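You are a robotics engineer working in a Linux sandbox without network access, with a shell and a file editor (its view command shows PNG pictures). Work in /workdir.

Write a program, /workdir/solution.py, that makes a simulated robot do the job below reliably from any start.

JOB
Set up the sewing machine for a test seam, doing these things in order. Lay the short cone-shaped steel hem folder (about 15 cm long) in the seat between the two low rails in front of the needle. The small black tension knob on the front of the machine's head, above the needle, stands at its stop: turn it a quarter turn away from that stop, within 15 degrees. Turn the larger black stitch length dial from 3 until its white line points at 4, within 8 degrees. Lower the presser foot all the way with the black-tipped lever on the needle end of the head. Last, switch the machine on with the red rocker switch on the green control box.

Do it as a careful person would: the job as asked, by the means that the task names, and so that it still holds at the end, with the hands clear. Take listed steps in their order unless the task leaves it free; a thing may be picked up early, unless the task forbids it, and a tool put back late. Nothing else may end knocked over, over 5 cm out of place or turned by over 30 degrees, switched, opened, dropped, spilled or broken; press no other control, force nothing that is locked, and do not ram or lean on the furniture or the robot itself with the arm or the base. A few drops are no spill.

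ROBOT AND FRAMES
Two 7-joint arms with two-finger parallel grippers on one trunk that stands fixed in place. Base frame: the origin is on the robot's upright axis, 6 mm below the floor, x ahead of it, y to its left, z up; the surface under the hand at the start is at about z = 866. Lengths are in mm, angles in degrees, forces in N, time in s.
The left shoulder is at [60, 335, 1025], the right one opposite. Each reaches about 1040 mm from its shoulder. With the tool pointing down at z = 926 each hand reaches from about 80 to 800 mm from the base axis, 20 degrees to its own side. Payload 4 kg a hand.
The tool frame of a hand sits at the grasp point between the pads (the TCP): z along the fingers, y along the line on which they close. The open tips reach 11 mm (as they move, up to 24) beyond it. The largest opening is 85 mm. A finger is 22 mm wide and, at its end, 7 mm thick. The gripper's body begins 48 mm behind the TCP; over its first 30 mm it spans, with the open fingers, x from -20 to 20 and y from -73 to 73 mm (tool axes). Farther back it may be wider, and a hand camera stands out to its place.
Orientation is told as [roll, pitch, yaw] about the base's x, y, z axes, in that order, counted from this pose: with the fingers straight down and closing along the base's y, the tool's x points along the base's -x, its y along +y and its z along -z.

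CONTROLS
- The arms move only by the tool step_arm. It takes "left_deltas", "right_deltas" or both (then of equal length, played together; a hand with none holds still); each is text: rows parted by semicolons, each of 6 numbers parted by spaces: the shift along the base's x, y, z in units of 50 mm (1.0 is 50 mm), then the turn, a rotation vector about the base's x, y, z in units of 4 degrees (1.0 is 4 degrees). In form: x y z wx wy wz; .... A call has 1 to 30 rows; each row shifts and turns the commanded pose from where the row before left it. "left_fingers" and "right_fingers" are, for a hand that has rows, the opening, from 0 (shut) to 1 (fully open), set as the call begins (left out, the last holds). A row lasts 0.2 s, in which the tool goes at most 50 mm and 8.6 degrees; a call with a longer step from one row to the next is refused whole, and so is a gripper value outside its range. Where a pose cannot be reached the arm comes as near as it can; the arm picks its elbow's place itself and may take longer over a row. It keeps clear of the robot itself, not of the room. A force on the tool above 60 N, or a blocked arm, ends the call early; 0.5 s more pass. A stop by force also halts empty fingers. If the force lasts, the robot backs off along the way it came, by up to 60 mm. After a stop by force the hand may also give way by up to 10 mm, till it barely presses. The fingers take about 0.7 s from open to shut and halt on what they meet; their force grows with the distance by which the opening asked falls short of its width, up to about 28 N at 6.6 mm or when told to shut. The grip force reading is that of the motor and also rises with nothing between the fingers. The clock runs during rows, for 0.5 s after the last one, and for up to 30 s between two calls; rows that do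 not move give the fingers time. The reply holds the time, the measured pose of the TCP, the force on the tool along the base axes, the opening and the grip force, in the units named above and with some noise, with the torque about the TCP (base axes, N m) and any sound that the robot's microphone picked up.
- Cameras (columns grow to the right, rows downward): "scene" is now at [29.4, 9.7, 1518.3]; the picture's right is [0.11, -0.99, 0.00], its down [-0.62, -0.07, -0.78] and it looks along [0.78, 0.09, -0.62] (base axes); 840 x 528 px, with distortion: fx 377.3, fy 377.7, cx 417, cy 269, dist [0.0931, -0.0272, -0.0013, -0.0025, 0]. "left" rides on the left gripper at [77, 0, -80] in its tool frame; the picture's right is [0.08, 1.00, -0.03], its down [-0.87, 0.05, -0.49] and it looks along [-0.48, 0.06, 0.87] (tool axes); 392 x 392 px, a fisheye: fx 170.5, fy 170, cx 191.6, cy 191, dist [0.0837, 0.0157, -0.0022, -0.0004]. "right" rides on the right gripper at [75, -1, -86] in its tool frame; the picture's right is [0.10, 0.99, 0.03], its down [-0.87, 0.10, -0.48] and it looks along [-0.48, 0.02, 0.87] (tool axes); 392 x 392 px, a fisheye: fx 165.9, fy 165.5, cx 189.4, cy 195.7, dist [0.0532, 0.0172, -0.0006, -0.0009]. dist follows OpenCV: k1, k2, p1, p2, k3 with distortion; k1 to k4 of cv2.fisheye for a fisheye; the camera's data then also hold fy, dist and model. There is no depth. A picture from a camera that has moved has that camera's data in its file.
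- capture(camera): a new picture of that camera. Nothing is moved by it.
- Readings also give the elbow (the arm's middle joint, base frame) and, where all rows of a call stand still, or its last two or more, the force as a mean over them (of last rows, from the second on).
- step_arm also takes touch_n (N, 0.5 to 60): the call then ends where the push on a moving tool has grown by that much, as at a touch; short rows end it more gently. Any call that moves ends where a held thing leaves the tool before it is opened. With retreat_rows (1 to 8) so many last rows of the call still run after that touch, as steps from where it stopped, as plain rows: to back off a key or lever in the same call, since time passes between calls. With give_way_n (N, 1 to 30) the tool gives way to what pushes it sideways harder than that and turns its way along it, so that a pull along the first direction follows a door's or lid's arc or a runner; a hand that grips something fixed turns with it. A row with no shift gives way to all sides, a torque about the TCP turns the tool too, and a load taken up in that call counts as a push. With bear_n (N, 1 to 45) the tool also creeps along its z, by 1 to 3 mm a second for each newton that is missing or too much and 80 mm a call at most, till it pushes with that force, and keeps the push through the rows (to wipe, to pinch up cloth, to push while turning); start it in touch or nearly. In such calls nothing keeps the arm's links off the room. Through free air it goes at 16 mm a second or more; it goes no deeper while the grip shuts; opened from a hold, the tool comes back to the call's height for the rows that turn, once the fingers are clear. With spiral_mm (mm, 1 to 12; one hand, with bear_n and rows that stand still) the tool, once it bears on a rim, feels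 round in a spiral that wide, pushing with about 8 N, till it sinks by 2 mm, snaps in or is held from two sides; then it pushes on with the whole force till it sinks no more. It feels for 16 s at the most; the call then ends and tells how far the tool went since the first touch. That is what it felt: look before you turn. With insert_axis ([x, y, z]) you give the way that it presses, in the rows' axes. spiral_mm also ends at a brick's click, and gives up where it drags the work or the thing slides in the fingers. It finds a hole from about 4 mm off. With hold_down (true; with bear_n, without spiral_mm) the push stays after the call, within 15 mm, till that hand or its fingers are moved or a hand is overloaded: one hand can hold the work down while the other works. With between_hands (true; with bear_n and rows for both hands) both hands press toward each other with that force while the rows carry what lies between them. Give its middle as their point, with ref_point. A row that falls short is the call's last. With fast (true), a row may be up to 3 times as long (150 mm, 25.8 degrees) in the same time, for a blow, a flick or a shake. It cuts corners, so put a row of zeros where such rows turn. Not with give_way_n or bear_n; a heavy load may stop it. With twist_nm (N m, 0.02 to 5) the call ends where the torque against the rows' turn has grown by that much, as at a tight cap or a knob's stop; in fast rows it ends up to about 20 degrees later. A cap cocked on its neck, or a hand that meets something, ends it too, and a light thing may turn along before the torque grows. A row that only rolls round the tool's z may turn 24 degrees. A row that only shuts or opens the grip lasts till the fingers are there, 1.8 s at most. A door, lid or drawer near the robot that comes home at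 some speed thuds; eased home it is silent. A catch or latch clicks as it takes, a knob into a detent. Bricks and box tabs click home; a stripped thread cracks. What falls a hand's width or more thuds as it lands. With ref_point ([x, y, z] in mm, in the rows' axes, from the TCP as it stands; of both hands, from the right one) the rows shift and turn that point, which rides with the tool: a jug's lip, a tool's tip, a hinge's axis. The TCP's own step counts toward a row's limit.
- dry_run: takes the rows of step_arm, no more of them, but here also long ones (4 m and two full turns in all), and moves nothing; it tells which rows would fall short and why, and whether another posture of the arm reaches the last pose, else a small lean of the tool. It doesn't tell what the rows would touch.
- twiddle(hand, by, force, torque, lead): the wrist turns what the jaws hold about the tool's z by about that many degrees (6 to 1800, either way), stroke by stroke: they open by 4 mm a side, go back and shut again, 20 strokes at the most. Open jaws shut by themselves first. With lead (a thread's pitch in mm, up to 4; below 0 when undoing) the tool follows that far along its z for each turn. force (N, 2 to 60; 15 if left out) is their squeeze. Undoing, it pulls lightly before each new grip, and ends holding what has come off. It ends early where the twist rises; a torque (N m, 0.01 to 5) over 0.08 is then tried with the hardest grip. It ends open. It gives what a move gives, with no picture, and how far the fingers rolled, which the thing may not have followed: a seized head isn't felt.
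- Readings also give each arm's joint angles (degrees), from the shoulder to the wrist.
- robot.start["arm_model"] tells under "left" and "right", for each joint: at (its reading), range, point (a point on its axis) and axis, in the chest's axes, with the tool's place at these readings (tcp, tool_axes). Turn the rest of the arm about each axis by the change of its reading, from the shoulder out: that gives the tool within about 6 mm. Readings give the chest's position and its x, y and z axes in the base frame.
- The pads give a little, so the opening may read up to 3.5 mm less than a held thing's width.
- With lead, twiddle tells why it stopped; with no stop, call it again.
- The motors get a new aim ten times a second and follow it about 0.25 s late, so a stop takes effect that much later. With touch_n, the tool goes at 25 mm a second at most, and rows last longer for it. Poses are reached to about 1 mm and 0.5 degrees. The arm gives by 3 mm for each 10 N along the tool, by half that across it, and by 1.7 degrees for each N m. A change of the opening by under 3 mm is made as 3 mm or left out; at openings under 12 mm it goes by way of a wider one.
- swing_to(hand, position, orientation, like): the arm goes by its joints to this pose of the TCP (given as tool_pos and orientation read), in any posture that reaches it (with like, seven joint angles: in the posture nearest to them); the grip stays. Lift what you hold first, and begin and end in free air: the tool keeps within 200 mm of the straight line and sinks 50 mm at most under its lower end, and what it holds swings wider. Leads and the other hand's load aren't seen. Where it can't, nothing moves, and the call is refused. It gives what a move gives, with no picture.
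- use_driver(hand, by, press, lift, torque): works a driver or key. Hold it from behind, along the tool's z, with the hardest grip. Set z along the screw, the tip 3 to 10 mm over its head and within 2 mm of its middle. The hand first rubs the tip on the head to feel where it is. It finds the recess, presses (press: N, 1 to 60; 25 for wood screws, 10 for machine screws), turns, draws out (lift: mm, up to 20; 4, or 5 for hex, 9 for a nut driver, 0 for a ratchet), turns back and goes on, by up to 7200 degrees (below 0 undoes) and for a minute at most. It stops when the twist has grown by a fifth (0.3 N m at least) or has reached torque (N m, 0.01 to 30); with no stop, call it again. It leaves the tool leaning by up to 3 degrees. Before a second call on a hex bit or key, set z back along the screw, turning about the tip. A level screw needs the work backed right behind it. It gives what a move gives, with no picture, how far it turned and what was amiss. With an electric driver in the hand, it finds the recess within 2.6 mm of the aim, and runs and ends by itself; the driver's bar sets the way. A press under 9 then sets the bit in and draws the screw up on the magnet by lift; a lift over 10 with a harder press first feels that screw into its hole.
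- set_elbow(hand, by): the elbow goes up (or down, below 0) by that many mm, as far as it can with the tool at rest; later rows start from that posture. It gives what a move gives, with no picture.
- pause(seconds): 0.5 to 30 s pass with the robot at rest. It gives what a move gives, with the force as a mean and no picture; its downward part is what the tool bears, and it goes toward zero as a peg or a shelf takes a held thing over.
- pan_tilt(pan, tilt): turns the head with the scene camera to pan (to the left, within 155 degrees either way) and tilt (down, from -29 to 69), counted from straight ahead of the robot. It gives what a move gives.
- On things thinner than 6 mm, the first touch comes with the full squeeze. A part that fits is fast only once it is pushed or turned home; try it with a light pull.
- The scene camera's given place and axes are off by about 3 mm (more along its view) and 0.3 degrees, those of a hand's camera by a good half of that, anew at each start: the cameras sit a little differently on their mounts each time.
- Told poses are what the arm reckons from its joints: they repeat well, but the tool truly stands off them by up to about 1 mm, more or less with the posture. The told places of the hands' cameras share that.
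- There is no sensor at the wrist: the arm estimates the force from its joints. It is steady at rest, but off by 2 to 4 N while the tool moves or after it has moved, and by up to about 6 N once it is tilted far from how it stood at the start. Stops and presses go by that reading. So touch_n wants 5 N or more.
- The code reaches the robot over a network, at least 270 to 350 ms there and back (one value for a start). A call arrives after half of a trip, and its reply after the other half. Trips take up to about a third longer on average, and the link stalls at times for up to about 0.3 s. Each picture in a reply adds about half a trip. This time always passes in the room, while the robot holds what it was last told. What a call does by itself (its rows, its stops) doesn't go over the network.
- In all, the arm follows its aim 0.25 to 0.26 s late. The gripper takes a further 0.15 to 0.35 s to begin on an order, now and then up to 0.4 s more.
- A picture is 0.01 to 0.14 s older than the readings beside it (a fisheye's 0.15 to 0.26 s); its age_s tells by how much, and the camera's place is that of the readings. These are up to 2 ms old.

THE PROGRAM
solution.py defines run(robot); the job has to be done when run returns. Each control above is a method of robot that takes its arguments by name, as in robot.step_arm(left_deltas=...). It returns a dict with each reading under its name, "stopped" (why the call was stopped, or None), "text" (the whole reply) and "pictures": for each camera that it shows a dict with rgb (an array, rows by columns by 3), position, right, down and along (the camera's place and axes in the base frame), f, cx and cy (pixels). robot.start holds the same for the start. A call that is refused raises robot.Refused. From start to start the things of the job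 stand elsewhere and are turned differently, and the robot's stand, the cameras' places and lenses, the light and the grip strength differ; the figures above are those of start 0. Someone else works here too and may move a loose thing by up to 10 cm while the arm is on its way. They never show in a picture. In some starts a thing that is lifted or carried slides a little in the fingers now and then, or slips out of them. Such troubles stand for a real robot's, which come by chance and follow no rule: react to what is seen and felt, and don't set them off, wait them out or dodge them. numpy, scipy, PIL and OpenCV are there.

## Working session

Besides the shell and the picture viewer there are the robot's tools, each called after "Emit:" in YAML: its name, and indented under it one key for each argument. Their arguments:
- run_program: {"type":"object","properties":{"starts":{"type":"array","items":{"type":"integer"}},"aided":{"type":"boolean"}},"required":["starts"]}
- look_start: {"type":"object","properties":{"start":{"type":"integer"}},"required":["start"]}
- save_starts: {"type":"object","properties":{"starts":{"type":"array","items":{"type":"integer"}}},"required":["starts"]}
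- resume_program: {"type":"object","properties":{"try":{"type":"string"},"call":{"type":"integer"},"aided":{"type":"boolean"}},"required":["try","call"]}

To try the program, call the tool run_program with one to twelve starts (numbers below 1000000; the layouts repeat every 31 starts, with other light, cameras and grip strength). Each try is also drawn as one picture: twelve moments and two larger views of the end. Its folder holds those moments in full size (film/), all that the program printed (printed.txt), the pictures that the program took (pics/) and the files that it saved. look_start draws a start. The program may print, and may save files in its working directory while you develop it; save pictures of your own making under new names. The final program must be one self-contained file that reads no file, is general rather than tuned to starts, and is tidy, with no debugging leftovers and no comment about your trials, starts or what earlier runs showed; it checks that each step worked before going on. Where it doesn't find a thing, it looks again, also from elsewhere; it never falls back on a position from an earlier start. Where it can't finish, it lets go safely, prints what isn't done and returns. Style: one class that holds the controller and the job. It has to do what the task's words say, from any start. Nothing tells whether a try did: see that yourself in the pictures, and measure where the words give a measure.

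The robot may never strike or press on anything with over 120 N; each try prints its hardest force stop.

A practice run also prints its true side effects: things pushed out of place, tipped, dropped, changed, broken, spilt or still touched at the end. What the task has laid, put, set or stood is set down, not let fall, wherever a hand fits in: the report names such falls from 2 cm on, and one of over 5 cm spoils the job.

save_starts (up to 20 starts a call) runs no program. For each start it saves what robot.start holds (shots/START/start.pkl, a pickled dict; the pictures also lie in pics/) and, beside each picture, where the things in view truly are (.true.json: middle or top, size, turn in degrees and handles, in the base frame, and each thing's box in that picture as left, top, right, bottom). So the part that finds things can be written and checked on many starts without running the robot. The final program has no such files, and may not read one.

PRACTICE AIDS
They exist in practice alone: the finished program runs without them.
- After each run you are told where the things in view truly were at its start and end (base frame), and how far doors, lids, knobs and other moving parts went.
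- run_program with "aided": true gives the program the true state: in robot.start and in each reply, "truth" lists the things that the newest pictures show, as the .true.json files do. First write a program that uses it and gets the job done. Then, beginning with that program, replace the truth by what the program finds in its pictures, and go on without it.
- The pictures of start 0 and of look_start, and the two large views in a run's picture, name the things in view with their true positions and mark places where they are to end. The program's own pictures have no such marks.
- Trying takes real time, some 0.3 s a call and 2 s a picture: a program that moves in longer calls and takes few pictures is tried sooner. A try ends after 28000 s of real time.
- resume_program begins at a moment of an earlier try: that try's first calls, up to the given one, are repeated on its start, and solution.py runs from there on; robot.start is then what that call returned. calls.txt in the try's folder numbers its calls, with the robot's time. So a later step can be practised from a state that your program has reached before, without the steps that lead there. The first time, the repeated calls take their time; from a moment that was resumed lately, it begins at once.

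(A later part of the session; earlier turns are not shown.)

```bash
cd /workdir && wc -l dev/*.py && cat dev/sol.py | sed -n 1,420p
```

```text
   54 dev/common.py
   70 dev/geo.py
   66 dev/hook.py
   12 dev/mont.py
  787 dev/sol.py
   14 dev/summ.py
   23 dev/t.py
   17 dev/tab.py
   35 dev/tab2.py
   45 dev/x1.py
   50 dev/x2.py
   85 dev/x3.py
   83 dev/xbase.py
 1341 total
"""Set up the sewing machine for a test seam.

Places on the machine are given in its own frame: the origin lies on the table
under the foot of the tension knob, x points away from the operator, y to the
left and z up. The frame's place, heading and scale are fitted to the pictures.
A pose is a pair (position, rotation matrix) in the base frame. The folder's lie
is (x, y, heading) in the machine's frame, the heading being that of its tip.
"""
import itertools

import cv2
import numpy as np
from scipy.ndimage import gaussian_filter1d, maximum_filter
from scipy.spatial.transform import Rotation

X, Y, Z = np.eye(3)

# ------------------------------------------------------------------- geometry


def unit(v):
    v = np.asarray(v, float)
    return v / (np.linalg.norm(v, axis=-1, keepdims=True) + 1e-12)


def wrap(degrees):
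    return (degrees + 180) % 360 - 180


def turn(axis, degrees):
    return Rotation.from_rotvec(unit(axis) * degrees, degrees=True).as_matrix()


def turn_between(start, end):
    return Rotation.from_matrix(end @ start.T).as_rotvec(degrees=True)


def pointing(pitch, heading=0.0, roll=0.0):
    """Tool axes for fingers that point pitch below level, the camera on top."""
    return turn(Z, heading) @ turn(Y, pitch) @ np.c_[Z, -Y, X] @ turn(Z, roll)


def to_base(frame, points):
    """Machine points in the base frame; frame is (x, y, z, heading, scale)."""
    return frame[:3] + frame[4] * np.asarray(points, float) @ turn(Z, frame[3]).T


def project(picture, points):
    """Pixels at which a picture shows points of the base frame."""
    x, y, z = np.moveaxis((points - picture["position"]) @ picture["axes"].T, -1, 0)
    k = picture["dist"]
    if picture["model"] == "fisheye":
        r = np.hypot(x, y) + 1e-9
        t = np.arctan2(r, z)
        gain = t * np.polyval([k[3], k[2], k[1], k[0], 1], t * t) / r
        u, v = x * gain, y * gain
    else:
        z = np.maximum(z, 0.5 * np.hypot(x, y) + 1e-9)
        x, y = x / z, y / z
        r2 = x * x + y * y
        gain = np.polyval([k[4], k[1], k[0], 1], r2)
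        u = x * gain + 2 * k[2] * x * y + k[3] * (r2 + 2 * x * x)
        v = y * gain + 2 * k[3] * x * y + k[2] * (r2 + 2 * y * y)
    return np.stack([picture["f"] * u + picture["cx"], picture["fy"] * v + picture["cy"]], -1)


def ray_through(picture, pixel):
    """Direction in the base frame in which a pixel looks."""
    ray = Z.copy()
    for _ in range(30):
        miss = pixel - project(picture, picture["position"] + ray @ picture["axes"])
        ray[:2] += 0.8 * miss / picture["f"]
    return unit(ray @ picture["axes"])


def colours_at(picture, pixels):
    return cv2.remap(picture["rgb"], pixels.astype(np.float32), None, cv2.INTER_LINEAR,
                     borderMode=cv2.BORDER_REPLICATE)


def in_sight(picture, points):
    """Which points lie within the picture and not behind the camera's own gripper."""
    pixels, rays = project(picture, points), unit(points - picture["position"])
    size = np.array(picture["rgb"].shape[1::-1])
    seen = ((pixels > 4) & (pixels < size - 5)).all(-1) & (rays @ picture["axes"][2] > 0.4)
    if picture["model"] == "fisheye":
        seen &= np.linalg.norm(pixels - [picture["cx"], picture["cy"]], axis=-1) < 0.47 * size[0]
    if "tool" in picture:
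        position, axes = picture["tool"]
        eye, rays = (picture["position"] - position) @ axes, rays @ axes
        past = eye + rays * ((-FINGER_HALF - eye[0]) / np.minimum(rays[..., :1], -1e-6))
        beyond = past[..., 2] > tip_length(picture["opening"]) + 7
        between = (np.abs(past[..., 1]) < picture["opening"] / 2 - 3) & (past[..., 2] > -20)
        seen &= beyond | between
    return seen


def tip_length(opening):
    """How far the finger tips reach beyond the TCP."""
    return np.interp(opening, [0, 15, 30, 45, 60, 85], [24.3, 24.7, 24.0, 22.3, 19.4, 11.0])


# An outline is an array of edge samples. Each row holds a point, the edge's
# direction, its outward normal, the colour mix that rises outward, and the
# radius to which the edge is rounded.


def line(start, end, outward, count, tone, rounding=0.0):
    start, end = np.array(start, float), np.array(end, float)
    return np.array([np.r_[start + (end - start) * (i + 0.5) / count, unit(end - start),
                           outward, tone, rounding] for i in range(count)])


def rectangle(middle, half_length, half_width, counts, tone, rounding=0.0):
    sides = (half_length, half_width, counts[0]), (half_width, half_length, counts[1])
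    return np.vstack([line(middle + sign * out - 0.85 * along, middle + sign * out + 0.85 * along,
                           sign * unit(out), count, tone, rounding)
                      for along, out, count in sides for sign in (1, -1)])


def rim(middle, diameter, count, gap, rounding=4.0):
    """Rim of a black knob, but for gap degrees to both sides of its top."""
    normals = [turn(X, angle) @ Z for angle in np.linspace(gap, 360 - gap, count)]
    return np.array([np.r_[middle + n * (diameter / 2 - rounding), np.cross(n, X), n, DARK, rounding]
                     for n in normals])


def rocker_outline(angle):
    axes = turn(Y, angle)
    return rectangle(ROCKER + 3 * axes[:, 2], 18 * axes[:, 0], 9 * Y, (4, 3), RED, 2.0)


def paddle_outline(angle):
    axes = turn(Y, angle)
    return rectangle(LEVER_PIVOT + axes @ [-68, 0, -29], 11 * axes[:, 0], 9 * Y, (4, 4), DARK, 3.0)


def silhouette(picture, frame, outline):
    """An outline as a camera sees it: base points and their outward normals."""
    heading = turn(Z, frame[3])
    points = to_base(frame, outline[:, :3])
    normals = unit(np.cross(outline[:, 3:6] @ heading.T, points - picture["position"]))
    normals[(normals * (outline[:, 6:9] @ heading.T)).sum(1) < 0] *= -1
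    return points + normals * outline[:, 12:] * frame[4], normals


def contrast(picture, frame, outline, margin, shifts=np.zeros((1, 3))):
    """How well (up to 1) an outline shows in a picture, for each of some shifts."""
    points, normals = silhouette(picture, frame, outline)
    points = points + shifts[:, None]
    outer = colours_at(picture, project(picture, points + margin * normals))
    inner = colours_at(picture, project(picture, points - margin * normals))
    rise = ((outer - inner) * outline[:, 9:12]).sum(-1) / ((outer + inner).mean(-1) / 2 + 10)
    return (np.tanh(rise / 0.4) * in_sight(picture, points)).mean(1)


def find_edges(picture, frame, outline, reach):
    """The outline's samples with an edge within reach pixels, and the pixels of these edges."""
    points, normals = silhouette(picture, frame, outline)
    pixels = project(picture, points)
    across = unit(project(picture, points + normals) - pixels)
    steps = np.arange(-10 * reach - 25, 10 * reach + 26) / 10
    colours = colours_at(picture, pixels[:, None] + across[:, None] * steps[:, None])
    profile = (colours * outline[:, None, 9:12]).sum(2) / (colours.mean((1, 2)) + 10)[:, None]
    slope = 10 * gaussian_filter1d(profile, 7, axis=1, order=1)[:, 25:-25]
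    best = slope.argmax(1)
    found = in_sight(picture, points) & (slope.max(1) > 0.08) & (best > 0) & (best < 20 * reach)
    return outline[found], (pixels + across * steps[best + 25, None])[found], across[found]


# ------------------------------------------------------------------ the robot

SIDE = {"left": 1, "right": -1}
FINGERS_DOWN = np.diag([-1.0, 1.0, -1.0])
FULL_OPENING = 85.0
FINGER_HALF = 11.0
# Balls (x, y, z, radius in the tool's frame) around the gripper, the wrist and the cameras.
HAND_BALLS = np.array([[0, 38, -50, 30], [0, -38, -50, 30], [0, 0, -100, 44], [0, 0, -170, 48],
                       [0, 0, -240, 50], [0, 0, -310, 55], [77, 0, -85, 24], [58, 0, -170, 32]], float)
# How far a camera may sit from its told place: shifts in mm, then turns in degrees.
MOUNT_PLAY = {"scene": [3, 3, 5, 0.3, 0.3, 0.3], "left": [2, 2, 2.5, 0.2, 0.2, 0.2],
              "right": [2, 2, 2.5, 0.2, 0.2, 0.2]}

# ---------------------------------------------------------------- the machine

DARK, PALE, RED = (1, 0, 0), (0.8, 0, -1), (-1, 1, 0)
BENCH_HEIGHT = 860.0
LABEL = np.array([8.5, -112.8, 183.5])
KNOB, KNOB_DIAMETER = np.array([-15.4, -0.15, 114.0]), 23.2
DIAL, DIAL_DIAMETER = np.array([-19.6, -236.5, 123.7]), 41.0
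DIAL_FACE = -24.5
DIAL_MARK_4 = 20.0  # degrees clockwise from upright
LEVER_PIVOT = np.array([68.0, 76.0, 118.9])
ROCKER, ROCKER_TILT = np.array([-45.0, -371.3, 43.5]), 12.0
SEAT = np.array([-50.0, 7.6, 0.0])
MACHINE_OUTLINE = np.vstack([
    rectangle(LABEL, 53.4 * Y, 14.5 * Z, (10, 4), DARK),
    rim(KNOB, KNOB_DIAMETER, 14, 75),
    rim(DIAL, DIAL_DIAMETER, 18, 20),
    line([-38.8, 160, 0.8], [-38.8, 65, 0.8], -X, 6, PALE),
    line([-38.8, -50, 0.8], [-38.8, -295, 0.8], -X, 12, PALE),
    line([-35, 166.7, 0.8], [135, 166.7, 0.8], Y, 8, PALE),
    line([-36, -303.3, 0.8], [-10, -303.3, 0.8], -Y, 3, PALE),
    rocker_outline(-ROCKER_TILT)])
# Boxes (low and high corner) around the head, the arm, the pillar and the control box.
MACHINE_BOXES = np.array([[[-20, -18, 80], [95, 90, 235]], [[5, -300, 135], [90, 0, 270]],
                          [[-45, -370, 0], [110, -180, 270]], [[-90, -450, 0], [0, -345, 55]]], float)

# ----------------------------------------------------------------- the folder

FOLDER_GRIP, FOLDER_WIDTH = np.array([-25.0, 5.0, 0.0]), 38.0
CARRY_HEIGHT = 38.0


class SewingSetup:
    """The controller and the job. A step that fails raises RuntimeError."""

    def __init__(self, robot):
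        self.robot = robot
        self.now = robot.start
        self.arms = {hand: self.measure_arm(hand) for hand in SIDE}
        between_hands = self.pose("left")[0] + self.pose("right")[0]
        self.bearing = np.degrees(np.arctan2(between_hands[1], between_hands[0]))
        self.hand = None  # the hand at work; the other one is parked
        self.entry = None  # the pose, high and clear, by which it comes and goes
        self.holds_folder = False
        self.frame = None
        self.mounts = {camera: np.zeros(6) for camera in MOUNT_PLAY}
        self.sightings = []
        self.knob_turned = 0.0

    # ------------------------------------------------------------- the job

    def run(self):
        steps = [("find the machine", self.find_machine),
                 ("lay the hem folder in its seat", self.seat_folder),
                 ("turn the tension knob", self.turn_knob),
                 ("set the stitch length dial to 4", self.set_dial),
                 ("lower the presser foot", self.lower_foot),
                 ("switch the machine on", self.switch_on)]
        for index, (name, step) in enumerate(steps):
            if not any(self.attempt(name, step) for _ in range(3)):
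                print("Not done:", "; ".join(name for name, _ in steps[index:]))
                return
        self.attempt("withdraw the hand", self.withdraw)
        print("The machine is set up.")

    def attempt(self, name, step):
        """Whether a step went through. After a failure the hand lets go and backs off."""
        for action in (step, self.let_go):
            try:
                action()
                return action is step
            except (RuntimeError, self.robot.Refused) as trouble:
                print(f"Trouble while trying to {name}: {trouble}")
        return False

    def turn_knob(self):
        """The knob bears no mark, so its turn is counted by the wrist that holds it."""
        self.face_control(KNOB, KNOB_DIAMETER, 90 - self.knob_turned)
        try:
            self.twist_control(KNOB, KNOB_DIAMETER, 90 - self.knob_turned, 10.0)
        finally:
            self.knob_turned += self.twisted
        if abs(self.knob_turned - 90) > 5:
            raise RuntimeError(f"the knob has turned by {self.knob_turned:.0f} degrees")

    def set_dial(self):
        picture = self.face_control(DIAL, DIAL_DIAMETER, 40)
        for _ in range(4):
            missing = wrap(DIAL_MARK_4 - self.dial_angle(picture))
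            if abs(missing) < 3.5:
                return
            self.twist_control(DIAL, DIAL_DIAMETER, missing, 6.0)
            picture = self.look_at_machine()
        raise RuntimeError("the dial's line does not point at 4")

    def lower_foot(self):
        def at(x, z):
            return self.fingertip_pose([x, LEVER_PIVOT[1] + 1, z], 30)

        arc = [(14, 184), (13, 168), (10, 160), (6, 150), (2, 138), (0, 125), (0, 101)]
        self.engage([at(-140, 250), at(-90, 95), at(*arc[0]), at(*arc[-1])])
        self.move([at(-90, 95)], opening=0)
        self.look_at_machine()
        self.move([at(-45, 186), at(*arc[0])], step=20)
        self.move([at(*point) for point in arc[1:]], step=5, exact=False)
        stopped = self.press_home(at(0, 96.5)[0][2], 3.5)
        self.shift(25 * Z)
        self.move([at(-50, 115), at(-90, 95)], step=20)
        angle = self.best_angle(self.look_at_machine(), paddle_outline, range(-4, 64, 2))
        if not stopped or angle > 6:
            raise RuntimeError("the lever is not at its lower stop")

    def switch_on(self):
        def at(x, z):
            return self.fingertip_pose(ROCKER + [x, 0, z], pitch)

        for pitch in (60, 52, 45, 38):
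            route = [at(-110, 200), at(-75, 35), at(12.5, 3)]
            if self.postures(route, strain=6):
                break
        self.engage(route)
        self.move([at(-40, 70)], opening=0)
        self.look_at_machine()
        self.move([at(-75, 35)])
        self.look_at_machine()
        self.move([at(12.5, 28), at(12.5, 13)], step=15)
        self.press_home(at(12.5, 3)[0][2], 2.0)
        self.shift(30 * Z)
        self.move([at(-75, 35)], step=20)
        if self.best_angle(self.capture(self.hand), rocker_outline, range(-16, 17, 2)) < 4:
            raise RuntimeError("the rocker has not tipped to I")

    # ------------------------------------------------ knobs, lever, switch

    def control_pose(self, middle, back, roll):
        """Level on a knob's axis, with the TCP back mm in front of a point of it."""
        axes = pointing(0, self.frame[3], roll)
        return to_base(self.frame, middle) - back * axes[:, 2], axes

    def face_control(self, middle, diameter, degrees):
        """Bring a hand before a knob, and look at it from both ends of the turn."""
        entry = self.control_pose([0, middle[1], 250], 160, degrees / 2)
        views = [self.control_pose(middle, 58, roll) for roll in (degrees / 2, -degrees / 2)]
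        stroke = [self.control_pose(middle, 14, roll) for roll in (-degrees / 2, degrees / 2)]
        self.engage([entry] + views + stroke)
        picture = self.look_at_machine()
        for view in views:
            self.move([view], opening=diameter * self.frame[4] + 18)
            picture = self.look_at_machine()
        return picture

    def twist_control(self, middle, diameter, degrees, overlap):
        """Turn a knob clockwise, gripped with the tips overlap mm beyond its middle."""
        self.twisted = 0.0
        width = diameter * self.frame[4]
        back = tip_length(width) - overlap
        self.move([self.control_pose(middle, back + 30, -degrees / 2)], opening=width + 18)
        self.move([self.control_pose(middle, back, -degrees / 2)], step=5, touch_n=12)
        if abs(self.grip(0) - width) > 4:
            raise RuntimeError("the fingers did not close on the knob")
        before = self.pose()[1]
        axis = turn(Z, self.frame[3]) @ X
        count = int(abs(degrees) / 4) + 1
        self.play([np.r_[0, 0, 0, axis * degrees / count]] * count)
        if abs(self.opening() - width) > 4:
            raise RuntimeError("the knob slipped from the fingers")
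        self.twisted = turn_between(before, self.pose()[1]) @ axis
        self.grip(width + 18)
        self.shift((back - 58) * axis)

    def fingertip_pose(self, point, pitch):
        """Shut fingers with the lower edge of their tips at a point of the machine."""
        axes = pointing(pitch, self.frame[3])
        return to_base(self.frame, point) - axes @ [-FINGER_HALF, 0, tip_length(0)], axes

    def press_home(self, stop_height, tolerance):
        """Press down bit by bit; whether the tool came to a stop at that height or at a click."""
        heights, clicked = [self.pose()[0][2]], False
        for _ in range(16):
            reply = self.shift(-2.5 * Z, step=1.25)
            clicked |= "click" in str(reply.get("heard"))
            heights.append(self.pose()[0][2])
            stalled = len(heights) > 2 and heights[-3] - heights[-1] < 1.2
            if stalled and (clicked or heights[-1] < stop_height + tolerance):
                return True
            force = np.linalg.norm(self.now[self.hand + "_ft_force"])
            if reply["stopped"] or force > 48 or heights[-1] < stop_height - 8:
                break
        return False

    # ---------------------------------------------------------- the folder

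    def seat_folder(self):
        lie = None
        for _ in range(10):
            if lie is None:
                lie = self.search_folder()
            lie = self.shift_folder(lie)
            if lie is not None and self.is_seated(lie):
                return
        raise RuntimeError("the folder does not lie between the rails")

    @staticmethod
    def is_seated(lie):
        along, across, heading = lie - SEAT
        return abs(along) < 14 and abs(across) + 0.6 * abs(wrap(heading)) < 11

    def grip_pose(self, lie, hold, height=0.0, back=0.0):
        """The tool at the cone's wide end, with the tips' lowest corner at that height."""
        heading = turn(Z, self.frame[3] + lie[2])
        axes = heading @ hold
        spot = to_base(self.frame, [lie[0], lie[1], 0]) + heading @ FOLDER_GRIP * self.frame[4]
        corner = -FINGER_HALF * np.clip(4 * axes[2, 0], -1, 1)
        position = spot - axes @ [corner, 0, tip_length(FOLDER_WIDTH * self.frame[4]) + back]
        return position + (height + 26 * abs(axes[2, 1])) * Z, axes

    def plan_shift(self, lie):
        """A hold, a goal and a route: into the seat, or else to a lie from which that can be done."""
        options = []
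        if abs(lie[2]) < 32:
            options += [(pointing(pitch), SEAT) for pitch in (55, 48, 42)]
        spot = np.array([-230.0, SEAT[1]])
        headings = [0, np.clip(lie[2], -22, 22), lie[2] / 2, lie[2]]
        for lean, heading, pitch, facing in itertools.product(
                (0, 12, -12), headings, (90, 70, 50), (0, 180)):
            options.append((turn(X, lean) @ pointing(pitch, facing), np.r_[spot, heading]))
        for strain, (hold, goal) in itertools.product((6, np.inf), options):
            carry = [self.grip_pose(lie + (goal - lie) * part, hold, CARRY_HEIGHT)
                     for part in np.linspace(0, 1, 5)]
            above = [min(lie[0], -200), lie[1], lie[2]]
            route = [self.grip_pose(above, hold, 210), self.grip_pose(lie, hold, back=75),
                     self.grip_pose(lie, hold), *carry, self.grip_pose(goal, hold)]
            if min(map(self.clearance, route)) > 4 and self.postures(route, strain):
                return hold, goal, route
        raise RuntimeError("no hand can take the folder where it lies")

    def shift_folder(self, lie):
        """Pick the folder up and lay it down once; how it lies then, or None if not seen."""
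```

```bash
cd /workdir && cat dev/sol.py | sed -n '421,$p'
```

```text
        hold, goal, route = self.plan_shift(lie)
        self.engage(route)
        planned = lie
        for _ in range(4):
            self.move([self.grip_pose(lie, hold, back=75)], opening=FULL_OPENING)
            aimed, lie = lie, self.spot_folder(self.look_at_machine(), lie, 150)
            if lie is None or self.apart(lie, planned) > 35:
                return lie
            if self.apart(lie, aimed) < 6:
                break
        if self.is_seated(lie):
            return lie
        if self.pick_folder(lie, hold) and self.carry_folder(lie, goal, hold):
            lie = goal
        self.release_folder()
        position, axes = self.pose()
        self.move([(position - 55 * axes[:, 2], axes)], opening=FULL_OPENING)
        return self.spot_folder(self.look_at_machine(), lie, 150)

    @staticmethod
    def apart(lie, other):
        return np.linalg.norm(lie[:2] - other[:2]) + abs(wrap(lie[2] - other[2]))

    def pick_folder(self, lie, hold):
        """Feel for the table, grip just above it and lift; whether the folder came along."""
        width = FOLDER_WIDTH * self.frame[4]
        growth = (tip_length(width + 18) - tip_length(width)) * hold[2, 2]
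        self.move([self.grip_pose(lie, hold, 24)], step=20, opening=width + 18)
        self.move([self.grip_pose(lie, hold, 5)], step=4, exact=False, touch_n=7)
        if not self.now["stopped"]:
            self.shift(-18 * Z, step=1.5, touch_n=6)
        if self.pose()[0][2] > self.grip_pose(lie, hold, 6)[0][2]:
            return False
        self.shift((growth + 1.5) * Z)
        self.holds_folder = self.grip(0) > 5
        if abs(self.opening() - width) > 8:
            return False
        self.shift(CARRY_HEIGHT * Z)
        return self.still_holds()

    def still_holds(self):
        self.holds_folder = self.opening() > 5
        return self.holds_folder and not self.now["stopped"]

    def carry_folder(self, lie, goal, hold):
        """Carry the folder low over the table; whether it is still held above its goal."""
        way = [self.grip_pose(lie + (goal - lie) * part, hold, CARRY_HEIGHT) for part in (0.5, 1)]
        self.move(way, step=20, turn=6, exact=False)
        return self.still_holds()

    def release_folder(self):
        """Set down what is held, open a little and lift the fingers off."""
        if self.holds_folder and self.grip(0) > 5:
            self.shift(-(CARRY_HEIGHT + 15) * Z, step=2, touch_n=6)
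        self.grip(max(self.opening(), FOLDER_WIDTH * self.frame[4]) + 10)
        self.holds_folder = False
        self.shift(25 * Z)

    def let_go(self):
        if self.hand is None:
            return
        if self.holds_folder:
            self.release_folder()
        elif self.opening() > 5:
            self.grip(self.opening() + 15)
        self.shift(-45 * self.pose()[1][:, 2])
        self.withdraw()

    # -------------------------------------------------------------- seeing

    def capture(self, camera):
        """A picture with its camera's place, corrected by what is known of its mount."""
        shot = self.robot.capture(camera=camera)["pictures"][camera]
        picture = dict(shot, camera=camera, rgb=np.asarray(shot["rgb"], np.float32),
                       told=(np.array(shot["position"]),
                             np.array([shot["right"], shot["down"], shot["along"]])))
        if camera in SIDE:
            picture.update(tool=self.pose(camera), opening=self.now[camera + "_grip_width"])
        return self.mounted(picture, self.mounts[camera])

    @staticmethod
    def mounted(picture, mount):
        position, axes = picture["told"]
        return dict(picture, position=position + mount[:3] @ axes,
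                    axes=Rotation.from_rotvec(mount[3:], degrees=True).as_matrix() @ axes)

    def head_views(self):
        """Pictures from the head with both arms aside: ahead first, then around."""
        for pan, tilt in ((0, 42), (-20, 50), (20, 50), (-50, 40), (50, 40)):
            self.now = self.robot.pan_tilt(pan=float(self.bearing + pan), tilt=tilt)
            yield self.capture("scene")

    def find_machine(self):
        """Find the machine from the head, then measure its distance and size from a hand."""
        self.withdraw()
        for hand in sorted(SIDE, key=lambda hand: SIDE[hand] * self.bearing):
            self.park(hand)
        for picture in self.head_views():
            self.sightings = []
            score, self.frame = self.guess_frame(picture)
            if score > 0.4 and self.align(picture, (4, 2)):
                break
        else:
            raise RuntimeError("the machine is not in sight")
        views = [(to_base(self.frame, place), pointing(pitch, self.frame[3], roll))
                 for place, pitch, roll in (([-250, -20, 230], 45, 0), ([-190, -150, 190], 35, 20),
                                            ([-150, 10, 160], 40, -20))]
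        self.engage(views)
        for view in views:
            self.move([view], opening=FULL_OPENING)
            picture = self.capture(self.hand)
            shifts = 3.0 * np.array(list(itertools.product(range(-8, 9), repeat=3)))
            scores = contrast(picture, self.frame, MACHINE_OUTLINE, 4, shifts)
            self.frame[:3] += shifts[np.argmax(scores - 0.001 * np.linalg.norm(shifts, axis=1))]
            if not self.align(picture, (5, 3, 2)):
                raise RuntimeError("the hand's camera does not show the machine where expected")

    @staticmethod
    def guess_frame(picture):
        """Try the greenest spots as the maker's label; the best score and its frame."""
        blurred = cv2.GaussianBlur(picture["rgb"], (0, 0), sigmaX=9, sigmaY=3) + 15
        green = np.log(blurred[..., 1] / blurred[..., 0])
        rows, columns = np.nonzero(green == maximum_filter(green, 21))
        offsets = np.array(list(itertools.product([0], range(-30, 31, 6), (-5, 0, 5))))
        guesses = [(0.0, None)]
        for peak in np.argsort(-green[rows, columns])[:8]:
            ray = ray_through(picture, np.array([columns[peak], rows[peak]]))
            if not -0.8 < ray[2] < -0.2:
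                continue
            bearing = np.degrees(np.arctan2(ray[1], ray[0]))
            for scale, heading in itertools.product(np.arange(0.89, 1.125, 0.01),
                                                    bearing + np.arange(-42, 43, 3.5)):
                distance = ((BENCH_HEIGHT + LABEL[2]) * scale - picture["position"][2]) / ray[2]
                frame = np.r_[picture["position"] + distance * ray, heading, scale]
                frame[:3] = to_base(frame, -LABEL)
                shifts = offsets @ turn(Z, heading).T
                scores = contrast(picture, frame, MACHINE_OUTLINE, 5, shifts)
                frame[:3] += shifts[scores.argmax()]
                guesses.append((scores.max(), frame))
        return max(guesses, key=lambda guess: guess[0])

    def look_at_machine(self):
        """A picture from the hand at work, which also refines the machine's frame."""
        picture = self.capture(self.hand)
        self.align(picture, (4, 2))
        return self.mounted(picture, self.mounts[self.hand])

    def align(self, picture, reaches):
        """Add a picture to the fit; whether enough of the machine's edges were found in it."""
        earlier = self.sightings, self.frame, self.mounts
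        for reach in reaches:
            picture = self.mounted(picture, self.mounts[picture["camera"]])
            edges = find_edges(picture, self.frame, MACHINE_OUTLINE, reach)
            expected = in_sight(picture, to_base(self.frame, MACHINE_OUTLINE[:, :3])).sum()
            if len(edges[0]) < max(15, 0.5 * expected):
                self.sightings, self.frame, self.mounts = earlier
                return False
            self.sightings = earlier[0] + [(picture, *edges)]
            self.fit()
        return True

    def fit(self):
        """Fit the machine's frame and the cameras' mounts to all edges seen so far."""
        play = np.concatenate(list(MOUNT_PLAY.values()))

        def misses(state):
            frame, mounts = state[:5], dict(zip(MOUNT_PLAY, state[5:].reshape(-1, 6)))
            parts = [state[5:] / play, [(frame[2] - BENCH_HEIGHT * frame[4]) / 25]]
            for picture, outline, pixels, across in self.sightings:
                picture = self.mounted(picture, mounts[picture["camera"]])
                drawn = project(picture, silhouette(picture, frame, outline)[0])
                parts.append(((drawn - pixels) * across).sum(1))
            return np.concatenate(parts)

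        state = np.concatenate([self.frame, *self.mounts.values()])
        for softness in (3.0, 1.5, 0.8, 0.8):
            miss = misses(state)
            slopes = np.array([misses(state + d) - miss for d in 1e-4 * np.eye(len(state))]).T / 1e-4
            weights = 1 / np.sqrt(1 + (miss / softness) ** 2)
            weights[:len(play) + 1] = 1
            state = state - np.linalg.lstsq(slopes * weights[:, None], miss * weights, rcond=None)[0]
        self.frame, self.mounts = state[:5], dict(zip(MOUNT_PLAY, state[5:].reshape(-1, 6)))

    def best_angle(self, picture, outline_at, angles):
        """The angle at which a hinged part's outline fits the picture best."""
        shifts = np.array(list(itertools.product((-0.8, 0.8), repeat=3)))
        return max(angles, key=lambda angle: contrast(
            picture, self.frame, outline_at(angle), 1.5, shifts).max())

    def dial_angle(self, picture):
        """Where the dial's white line points, in degrees clockwise from upright."""
        right, up = np.meshgrid(*[np.arange(-17, 17.1, 0.25)] * 2)
        face = np.stack([np.full_like(up, DIAL_FACE), DIAL[1] - right, DIAL[2] + up], -1)
        grey = colours_at(picture, project(picture, to_base(self.frame, face))).mean(-1)
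        ridge = cv2.morphologyEx(grey, cv2.MORPH_TOPHAT, np.ones((25, 25))) * (np.hypot(right, up) < 16.5)
        patches = cv2.connectedComponents((ridge > ridge.max() / 2).astype(np.uint8))[1]
        spots = np.c_[right.ravel(), up.ravel()][patches.ravel() == patches.flat[ridge.argmax()]]
        outward = unit(spots.mean(0))
        along = np.linalg.svd(spots - spots.mean(0), full_matrices=False)[2][0]
        if ridge.max() < 20 or abs(along @ outward) < 0.96:
            raise RuntimeError("the dial's white line is not to be seen")
        return np.degrees(np.arctan2(*(outward + along * np.sign(along @ outward))))

    # -------------------------------------------------------------- moving

    def pose(self, hand=None):
        hand = hand or self.hand
        turned = Rotation.from_euler("xyz", self.now[hand + "_orientation"], degrees=True)
        return np.array(self.now[hand + "_tool_pos"], float), turned.as_matrix() @ FINGERS_DOWN

    def opening(self):
        return self.now[self.hand + "_grip_width"]

    def play(self, rows, opening=None, **options):
        """Run rows of shifts (mm) and turns (degrees) with the hand at work, till one is stopped."""
        if opening is not None:
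            options[self.hand + "_fingers"] = float(np.clip(opening / FULL_OPENING, 0, 1))
        rows = np.array(rows) / [50, 50, 50, 4, 4, 4]
        for first in range(0, len(rows), 30):
            text = "; ".join(" ".join(f"{v:.4f}" for v in row) for row in rows[first:first + 30])
            self.now = self.robot.step_arm(**{self.hand + "_deltas": text}, **options)
            if self.now["stopped"]:
                break
        return self.now

    def grip(self, opening):
        self.play(np.zeros((4, 6)), opening)
        return self.opening()

    def shift(self, by, step=10.0, **options):
        count = max(1, int(np.ceil(np.linalg.norm(by) / step)))
        return self.play([np.r_[by / count, 0, 0, 0]] * count, **options)

    def move(self, poses, step=35.0, turn=7.0, exact=True, **options):
        """Go straight from pose to pose; if exact, it is a failure not to arrive."""
        rows = []
        for start, end in zip([self.pose()] + poses, poses):
            row = np.r_[end[0] - start[0], turn_between(start[1], end[1])]
            count = int(max(np.linalg.norm(row[:3]) / step, np.linalg.norm(row[3:]) / turn)) + 1
            rows += [row / count] * count
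        self.play(rows, **options)
        if exact and not self.is_at(poses[-1], self.hand):
            raise RuntimeError(f"the {self.hand} hand fell short ({self.now['stopped']})")

    def is_at(self, pose, hand):
        position, axes = self.pose(hand)
        return np.linalg.norm(position - pose[0]) < 6 and np.linalg.norm(turn_between(axes, pose[1])) < 4

    def swing(self, hand, pose, joints):
        """Whether the arm went by its joints to that pose."""
        orientation = Rotation.from_matrix(pose[1] @ FINGERS_DOWN).as_euler("xyz", degrees=True)
        try:
            self.now = self.robot.swing_to(hand=hand, position=pose[0].tolist(),
                                           orientation=orientation.tolist(), like=joints.tolist())
        except self.robot.Refused:
            return False
        return self.is_at(pose, hand)

    def park(self, hand):
        """Put a hand high at its own side, out of the head's view and the other arm's way."""
        for spread in (48, 38):
            bearing = SIDE[hand] * (max(SIDE[hand] * self.bearing, 14) + spread)
            pose = turn(Z, bearing) @ [560, 0, 1220], pointing(80, bearing - 25 * SIDE[hand])
            if any(self.swing(hand, pose, joints) for _, _, joints in self.postures([pose], hands=[hand])):
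                self.hand = None if hand == self.hand else self.hand
                return
        raise RuntimeError(f"the {hand} arm cannot move aside")

    def withdraw(self):
        """Take the hand at work up and away from the machine."""
        if self.hand is not None:
            position, axes = self.pose()
            x, y, z = self.to_machine(position)
            self.move([(to_base(self.frame, [min(x, -150), y, max(z, 235)]), axes)], exact=False)

    def engage(self, route):
        """Bring the hand that suits a route best to its first pose, which lies high and clear."""
        self.withdraw()
        for _, hand, joints in self.postures(route):
            if self.hand is not None and (hand != self.hand or not self.swings_clear(hand, joints)):
                self.park(self.hand)
            if self.swings_clear(hand, joints):
                self.hand = hand
                if self.swing(hand, route[0], joints):
                    return
        raise RuntimeError("neither arm reaches there")

    # ------------------------------------------------------------ planning

    def to_machine(self, points):
        return (points - self.frame[:3]) @ turn(Z, self.frame[3]) / self.frame[4]

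    def clearance(self, pose):
        """Least distance between the hand's body and the machine."""
        middles = self.to_machine(pose[0] + HAND_BALLS[:, :3] @ pose[1].T)[:, None]
        gaps = middles - np.clip(middles, MACHINE_BOXES[:, 0], MACHINE_BOXES[:, 1])
        return (np.linalg.norm(gaps, axis=2) * self.frame[4] - HAND_BALLS[:, 3:]).min()

    def measure_arm(self, hand):
        """The arm as a ball shoulder, an elbow and a ball wrist, upright at zero readings."""
        model = self.robot.start["arm_model"][hand]
        chain = np.array([*model["point"][1::2], model["tcp"]])
        turned, signs = np.eye(3), []
        for axis, angle in zip(model["axis"], model["at"]):
            signs.append(np.sign(np.sum(turned.T @ axis)))
            turned = turn(axis, angle) @ turned
        return {"shoulder": chain[0] + self.robot.start["chest position"],
                "lengths": np.linalg.norm(np.diff(chain, axis=0), axis=1), "signs": np.array(signs),
                "tool": turned.T @ np.array(model["tool_axes"]).T, "range": np.array(model["range"])}

    def joints_for(self, hand, pose, swivel, near):
        """Joint angles, nearest to near, with the elbow swivel degrees outward from on top."""
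        arm = self.arms[hand]
        upper, fore, tool = arm["lengths"]
        wrist = pose[0] - tool * pose[1][:, 2] - arm["shoulder"]
        span, ahead = np.linalg.norm(wrist), unit(wrist)
        if not upper - fore < span < upper + fore - 4:
            return None
        along = (upper ** 2 - fore ** 2 + span ** 2) / (2 * span)
        aside = turn(ahead, -SIDE[hand] * swivel) @ unit(Z - ahead * ahead[2])
        elbow = along * ahead + np.sqrt(upper ** 2 - along ** 2) * aside
        links = unit(elbow), unit(wrist - elbow)
        hinge = unit(np.cross(*links))
        upper_axes, fore_axes = (np.c_[np.cross(hinge, link), hinge, link] for link in links)
        joints = np.full(7, np.degrees(np.arccos(links[0] @ links[1])))
        for part, m in ((slice(0, 3), upper_axes), (slice(4, 7), fore_axes.T @ pose[1] @ arm["tool"].T)):
            angles = np.degrees(np.arctan2([m[1, 2], np.hypot(m[0, 2], m[1, 2]), m[2, 1]],
                                           [m[0, 2], m[2, 2], -m[2, 0]])) * arm["signs"][part]
            flipped = wrap(angles * [1, -1, 1] + [180, 0, 180])
            joints[part] = min(angles, flipped, key=lambda a: np.sum(wrap(a - near[part]) ** 2))
        return near + wrap(joints - near)

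    def postures(self, route, strain=np.inf, hands=SIDE):
        """(cost, hand, first joint angles) for the ways to follow a route, the best first."""
        found = []
        for hand, swivel, wrist in itertools.product(hands, (0, 15, 30, 45), (-90, 90)):
            track = [np.array([0, 30, 0, 90, wrist, 0, 0.0])]
            for pose in route:
                if track[-1] is not None:
                    track.append(self.joints_for(hand, pose, swivel, track[-1]))
            if track[-1] is None:
                continue
            track, limits = np.array(track[1:]), self.arms[hand]["range"]
            room = np.minimum(track - limits[:, 0], limits[:, 1] - track).min(0)
            jump = np.abs(np.diff(track, axis=0)).max(initial=0)
            cost = np.sum((20 / np.maximum(room, 1)) ** 2) + (jump / 80) ** 2 + (swivel / 50) ** 2
            if room.min() > 5 and cost < strain:
                crossing = max(0, -SIDE[hand] * (route[-1][0] - 300 * route[-1][1][:, 2])[1])
                found.append((cost + (crossing / 130) ** 2 + 0.7 * (hand != self.hand), hand, track[0]))
        return sorted(found, key=lambda option: option[0])

    def swings_clear(self, hand, joints):
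        """Whether the arm stays well above the table and off the machine on its way there."""
        arm = self.arms[hand]
        for angles in np.linspace(self.now[hand + "_joint angles"], joints, 15) * arm["signs"]:
            upper = Rotation.from_euler("ZYZ", angles[:3], degrees=True).as_matrix()
            fore = upper @ turn(Y, angles[3])
            tool = fore @ Rotation.from_euler("ZYZ", angles[4:], degrees=True).as_matrix()
            links = np.array([upper[:, 2], fore[:, 2], tool[:, 2]]) * arm["lengths"][:, None]
            chain = arm["shoulder"] + np.cumsum(links, axis=0)
            if chain[:, 2].min() < self.frame[2] + 190 or self.clearance((chain[2], tool @ arm["tool"])) < 60:
                return False
        return True


def run(robot):
    SewingSetup(robot).run()
```

```bash
cd /workdir && cat dev/hook.py dev/common.py dev/mont.py; ls runs shots | head -80
```

```text
# ---- development harness
import pickle, time, traceback, zlib
np.set_printoptions(precision=1, suppress=True, linewidth=200)
_MODEL={('folder seat','top'):[-45.1,7.64,1.62],('thread tension knob','centre'):[-7.72,-0.18,114.0],('thread tension knob','pivot'):[-0.32,-0.14,114.0],
('stitch length dial','centre'):[-17.89,-236.46,123.7],('stitch length dial','pivot'):[-9.81,-236.55,123.7],('presser foot lever','pivot'):[68,65.31,118.9],
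('power switch','pivot'):[-45.01,-371.28,43.53]}
def _who():
    return '/'.join(f.name for f in traceback.extract_stack()[:-2] if f.name in vars(SewingSetup) and f.name not in('run','attempt','play','capture','seat_folder'))
class _Proxy:
    def __init__(s,r):
        s._r=r;s.start=r.start;s.Refused=r.Refused;s.T={};s.job=None;s.note(r.start)
    def note(s,r):
        s.fresh={t['name']:t for t in r.get('truth') or []};s.T.update(s.fresh)
    def __getattr__(s,n):
        def f(**k):
            try: r=getattr(s._r,n)(**k)
            except s.Refused as e:
                print('  REFUSED',n,_who(),str(e)[:200]);raise
            s.note(r);j=s.job
            h=k.get('hand') or j.hand
            if 'time' in r and h:
                p=np.array(r[h+'_tool_pos']);p=j.to_machine(p) if j.frame is not None else p
                ex={a:b for a,b in r.items() if a not in s.start and not any(w in a for w in('joints allow','stopped','mean force','truth'))}
                print('  t%.0f'%r['time'],h[0],_who(),p,'F%.0f'%np.linalg.norm(r[h+'_ft_force']),'w',r[h+'_grip_width'],'q',np.round(r[h+'_joint angles']).astype(int).tolist(),'ez%.0f'%(r[h+'_elbow'][2]-(j.frame[2] if j.frame is not None else 0)),('STOP '+r['stopped'][:110]) if r['stopped'] else '',('EXTRA %s'%ex) if ex else '')
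            return r
        return f
class Dev(SewingSetup):
    def __init__(s,robot):
        px=_Proxy(robot);px.job=s;super().__init__(px);s.shots=[];s.F=None
        T=px.T;keys=[k for k in _MODEL if k[0] in T]
        if keys:
            A=np.array([_MODEL[k] for k in keys]);B=np.array([T[k[0]][k[1]] for k in keys]);a=A-A.mean(0);b=B-B.mean(0)
            yaw=np.degrees(np.arctan2((a[:,0]*b[:,1]-a[:,1]*b[:,0]).sum(),(a[:,:2]*b[:,:2]).sum()));R=turn(Z,yaw)
            sc=((a@R.T)*b).sum()/(a*a).sum();s.F=np.r_[B.mean(0)-sc*R@A.mean(0),yaw,sc]
    def capture(s,camera):
        p=super().capture(camera)
        s.shots.append(dict(tag=_who(),cam=camera,pic=dict(p,rgb=p['rgb'].astype(np.uint8)),T=dict(s.robot.fresh),F=s.F,frame=None if s.frame is None else s.frame.copy(),t=s.now['time']))
        return p
    def align(s,p,r):
        t=time.process_time();ok=super().align(p,r)
        print('ALIGN',len(s.shots)-1,p['camera'],ok,len(s.sightings[-1][1]) if ok else 0,'%.1fs'%(time.process_time()-t),s.frame[:4],'%.3f'%s.frame[4],*(('err',*[to_base(s.frame,q)-to_base(s.F,q) for q in(KNOB,DIAL,ROCKER)]) if s.F is not None else ()))
        return ok
    def dial_angle(s,p):
        a=super().dial_angle(p);print('DIAL %.1f'%(a+60),s.robot.T.get('stitch length dial',{}).get('now'));return a
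    def best_angle(s,p,o,an):
        a=super().best_angle(p,o,an);print('ANGLE',o.__name__,a);return a
    def plan_shift(s,lie):
        t=time.process_time();r=super().plan_shift(lie);print('PLAN',lie,'tool z',r[0][:,2].round(2).tolist(),'goal',r[1],'%.1fs'%(time.process_time()-t));return r
    def true_lie(s):
        f=s.robot.T.get('short hem folder')
        return None if f is None else np.r_[s.to_machine(np.array(f['centre']))[:2],wrap(f['yaw']+180-s.frame[3])]
    if hasattr(SewingSetup,'spot_folder'):
        def spot_folder(s,p,*a,**k):
            t=time.process_time();r=super().spot_folder(p,*a,**k);print('SPOT',len(s.shots)-1,p['camera'],r,'true',s.true_lie(),s.robot.T.get('short hem folder',{}).get('tilt'),'%.1fs'%(time.process_time()-t));return r
    else:
        def spot_folder(s,p,*a,**k): print('SPOT true',s.true_lie(),s.robot.T['short hem folder']['tilt']);return s.true_lie()
        def search_folder(s): s.capture('scene');return s.true_lie()
        def still_holds(s):
            r=super().still_holds();s.capture(s.hand);print('HELD',s.true_lie(),s.robot.T['short hem folder']['tilt']);return r
def run(robot):
    j=Dev(robot)
    try: j.run()
    finally:
        pickle.dump(j.shots,open('shots.pkl','wb'));print('END t',j.now['time'],'knob',j.knob_turned);print(' '*1500)
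import json,pickle,glob,numpy as np,cv2
from scipy.spatial.transform import Rotation as Rot
np.set_printoptions(precision=1,suppress=True,linewidth=220)
MODEL={('folder seat','top'):[-45.1,7.64,1.62],('thread tension knob','centre'):[-7.72,-0.18,114.0],('thread tension knob','pivot'):[-0.32,-0.14,114.0],
('stitch length dial','centre'):[-17.89,-236.46,123.7],('stitch length dial','pivot'):[-9.81,-236.55,123.7],('presser foot lever','pivot'):[68,65.31,118.9],
('power switch','pivot'):[-45.01,-371.28,43.53]}
def truth(s):
    T={}
    for c in ['scene','left','right']:
        for t in json.load(open(f'/workdir/shots/{s}/pics/000_{c}.true.json'))['things']:
            T.setdefault(t['name'],t)
    return T
def frame_from_truth(T):
    keys=[k for k in MODEL if k[0] in T]
    A=np.array([MODEL[k] for k in keys]);B=np.array([T[k[0]][k[1]] for k in keys])
    a=A-A.mean(0);b=B-B.mean(0)
    yaw=np.arctan2((a[:,0]*b[:,1]-a[:,1]*b[:,0]).sum(),(a[:,:2]*b[:,:2]).sum())
    R=Rot.from_euler('z',yaw).as_matrix()
    sc=((a@R.T)*b).sum()/(a*a).sum()
    return np.r_[B.mean(0)-sc*R@A.mean(0),np.degrees(yaw),sc]
def start(s): return pickle.load(open(f'/workdir/shots/{s}/start.pkl','rb'))
def project(pic,P):
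    P=np.asarray(P,float);sh=P.shape[:-1]
    A=np.array([pic['right'],pic['down'],pic['along']],float)
    c=(P.reshape(-1,3)-pic['position'])@A.T
    d=pic['dist']
    if pic['model']=='fisheye':
        r=np.hypot(c[:,0],c[:,1])+1e-9;t=np.arctan2(r,c[:,2]);t2=t*t
        k=t*(1+t2*(d[0]+t2*(d[1]+t2*(d[2]+t2*d[3]))))/r
        x,y=c[:,0]*k,c[:,1]*k
    else:
        a,b=c[:,0]/c[:,2],c[:,1]/c[:,2];r2=a*a+b*b;k=1+r2*(d[0]+r2*(d[1]+r2*d[4]))
        x=a*k+2*d[2]*a*b+d[3]*(r2+2*a*a);y=b*k+d[2]*(r2+2*b*b)+2*d[3]*a*b
    return np.stack([pic['f']*x+pic['cx'],pic['fy']*y+pic['cy']],-1).reshape(*sh,2)
def W(F,p): return F[:3]+F[4]*np.asarray(p,float)@Rot.from_euler('z',F[3],degrees=True).as_matrix().T
def rectify(pic,F,plane,val,ur,vr,res=4,grid=10):
    # plane 'x': u=y (left is +), v=z ; plane 'z': u=y, v=x ; plane 'y': u=x (left is +), v=z
    u=np.arange(ur[1],ur[0],-1/res);v=np.arange(vr[1],vr[0],-1/res)
    U,V=np.meshgrid(u,v);C=U*0+val
    P=np.stack({'x':(C,U,V),'z':(V,U,C),'y':(U,C,V)}[plane],-1)
    uv=project(pic,W(F,P)).astype(np.float32)
    im=cv2.remap(pic['rgb'],uv[...,0],uv[...,1],cv2.INTER_CUBIC)
    if grid:
        ov=im.copy()
        for g in np.arange(np.ceil(ur[0]/grid)*grid,ur[1],grid):
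            x=int(round((ur[1]-g)*res));cv2.line(ov,(x,0),(x,im.shape[0]),(0,255,255),1)
        for g in np.arange(np.ceil(vr[0]/grid)*grid,vr[1],grid):
            y=int(round((vr[1]-g)*res));cv2.line(ov,(0,y),(im.shape[1],y),(0,255,255),1)
        im=cv2.addWeighted(im,0.8,ov,0.2,0)
        for g in np.arange(np.ceil(ur[0]/grid)*grid,ur[1],grid):cv2.putText(im,'%d'%g,(int((ur[1]-g)*res)-12,10),0,0.35,(0,255,255),1)
        for g in np.arange(np.ceil(vr[0]/grid)*grid,vr[1],grid):cv2.putText(im,'%d'%g,(0,int((vr[1]-g)*res)+3),0,0.35,(0,255,255),1)
    return im
def shots(run): return {s['cam'][0]+':'+s['tag']:s for s in pickle.load(open(glob.glob(f'/workdir/runs/{run}*')[0]+'/shots.pkl','rb'))}
from mont import mont,lab
import sys,pickle,cv2,numpy as np
def mont(ims,cols,out='/workdir/view/a.png'):
    h=max(i.shape[0] for i in ims);w=max(i.shape[1] for i in ims)
    ims=[cv2.copyMakeBorder(i,0,h-i.shape[0],0,w-i.shape[1],cv2.BORDER_CONSTANT) for i in ims]
    while len(ims)%cols: ims.append(ims[0]*0)
    cv2.imwrite(out,np.vstack([np.hstack(ims[i:i+cols]) for i in range(0,len(ims),cols)])[:,:,::-1])
def lab(im,t):
    im=np.ascontiguousarray(im);cv2.putText(im,t,(3,14),0,0.5,(0,0,0),3);cv2.putText(im,t,(3,14),0,0.5,(255,255,0),1);return im
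if __name__=='__main__':
    S=pickle.load(open(sys.argv[1]+'/shots.pkl','rb'));z=float(sys.argv[2]);cols=int(sys.argv[3]);want=sys.argv[4:]
    ims=[lab(cv2.resize(s['pic']['rgb'],None,fx=z,fy=z,interpolation=cv2.INTER_CUBIC),s['tag']) for w in want for s in S if (s['cam'][0]+':'+s['tag'])==w]
    mont(ims,cols)
runs:
003_start0
004_start3
005_start6
006_start1
006_start13
006_start22

shots:
0
1
10
11
12
13
14
15
16
17
18
19
2
20
21
22
23
24
25
26
27
28
29
3
30
31
32
33
34
35
36
37
38
39
4
5
6
7
8
9
```

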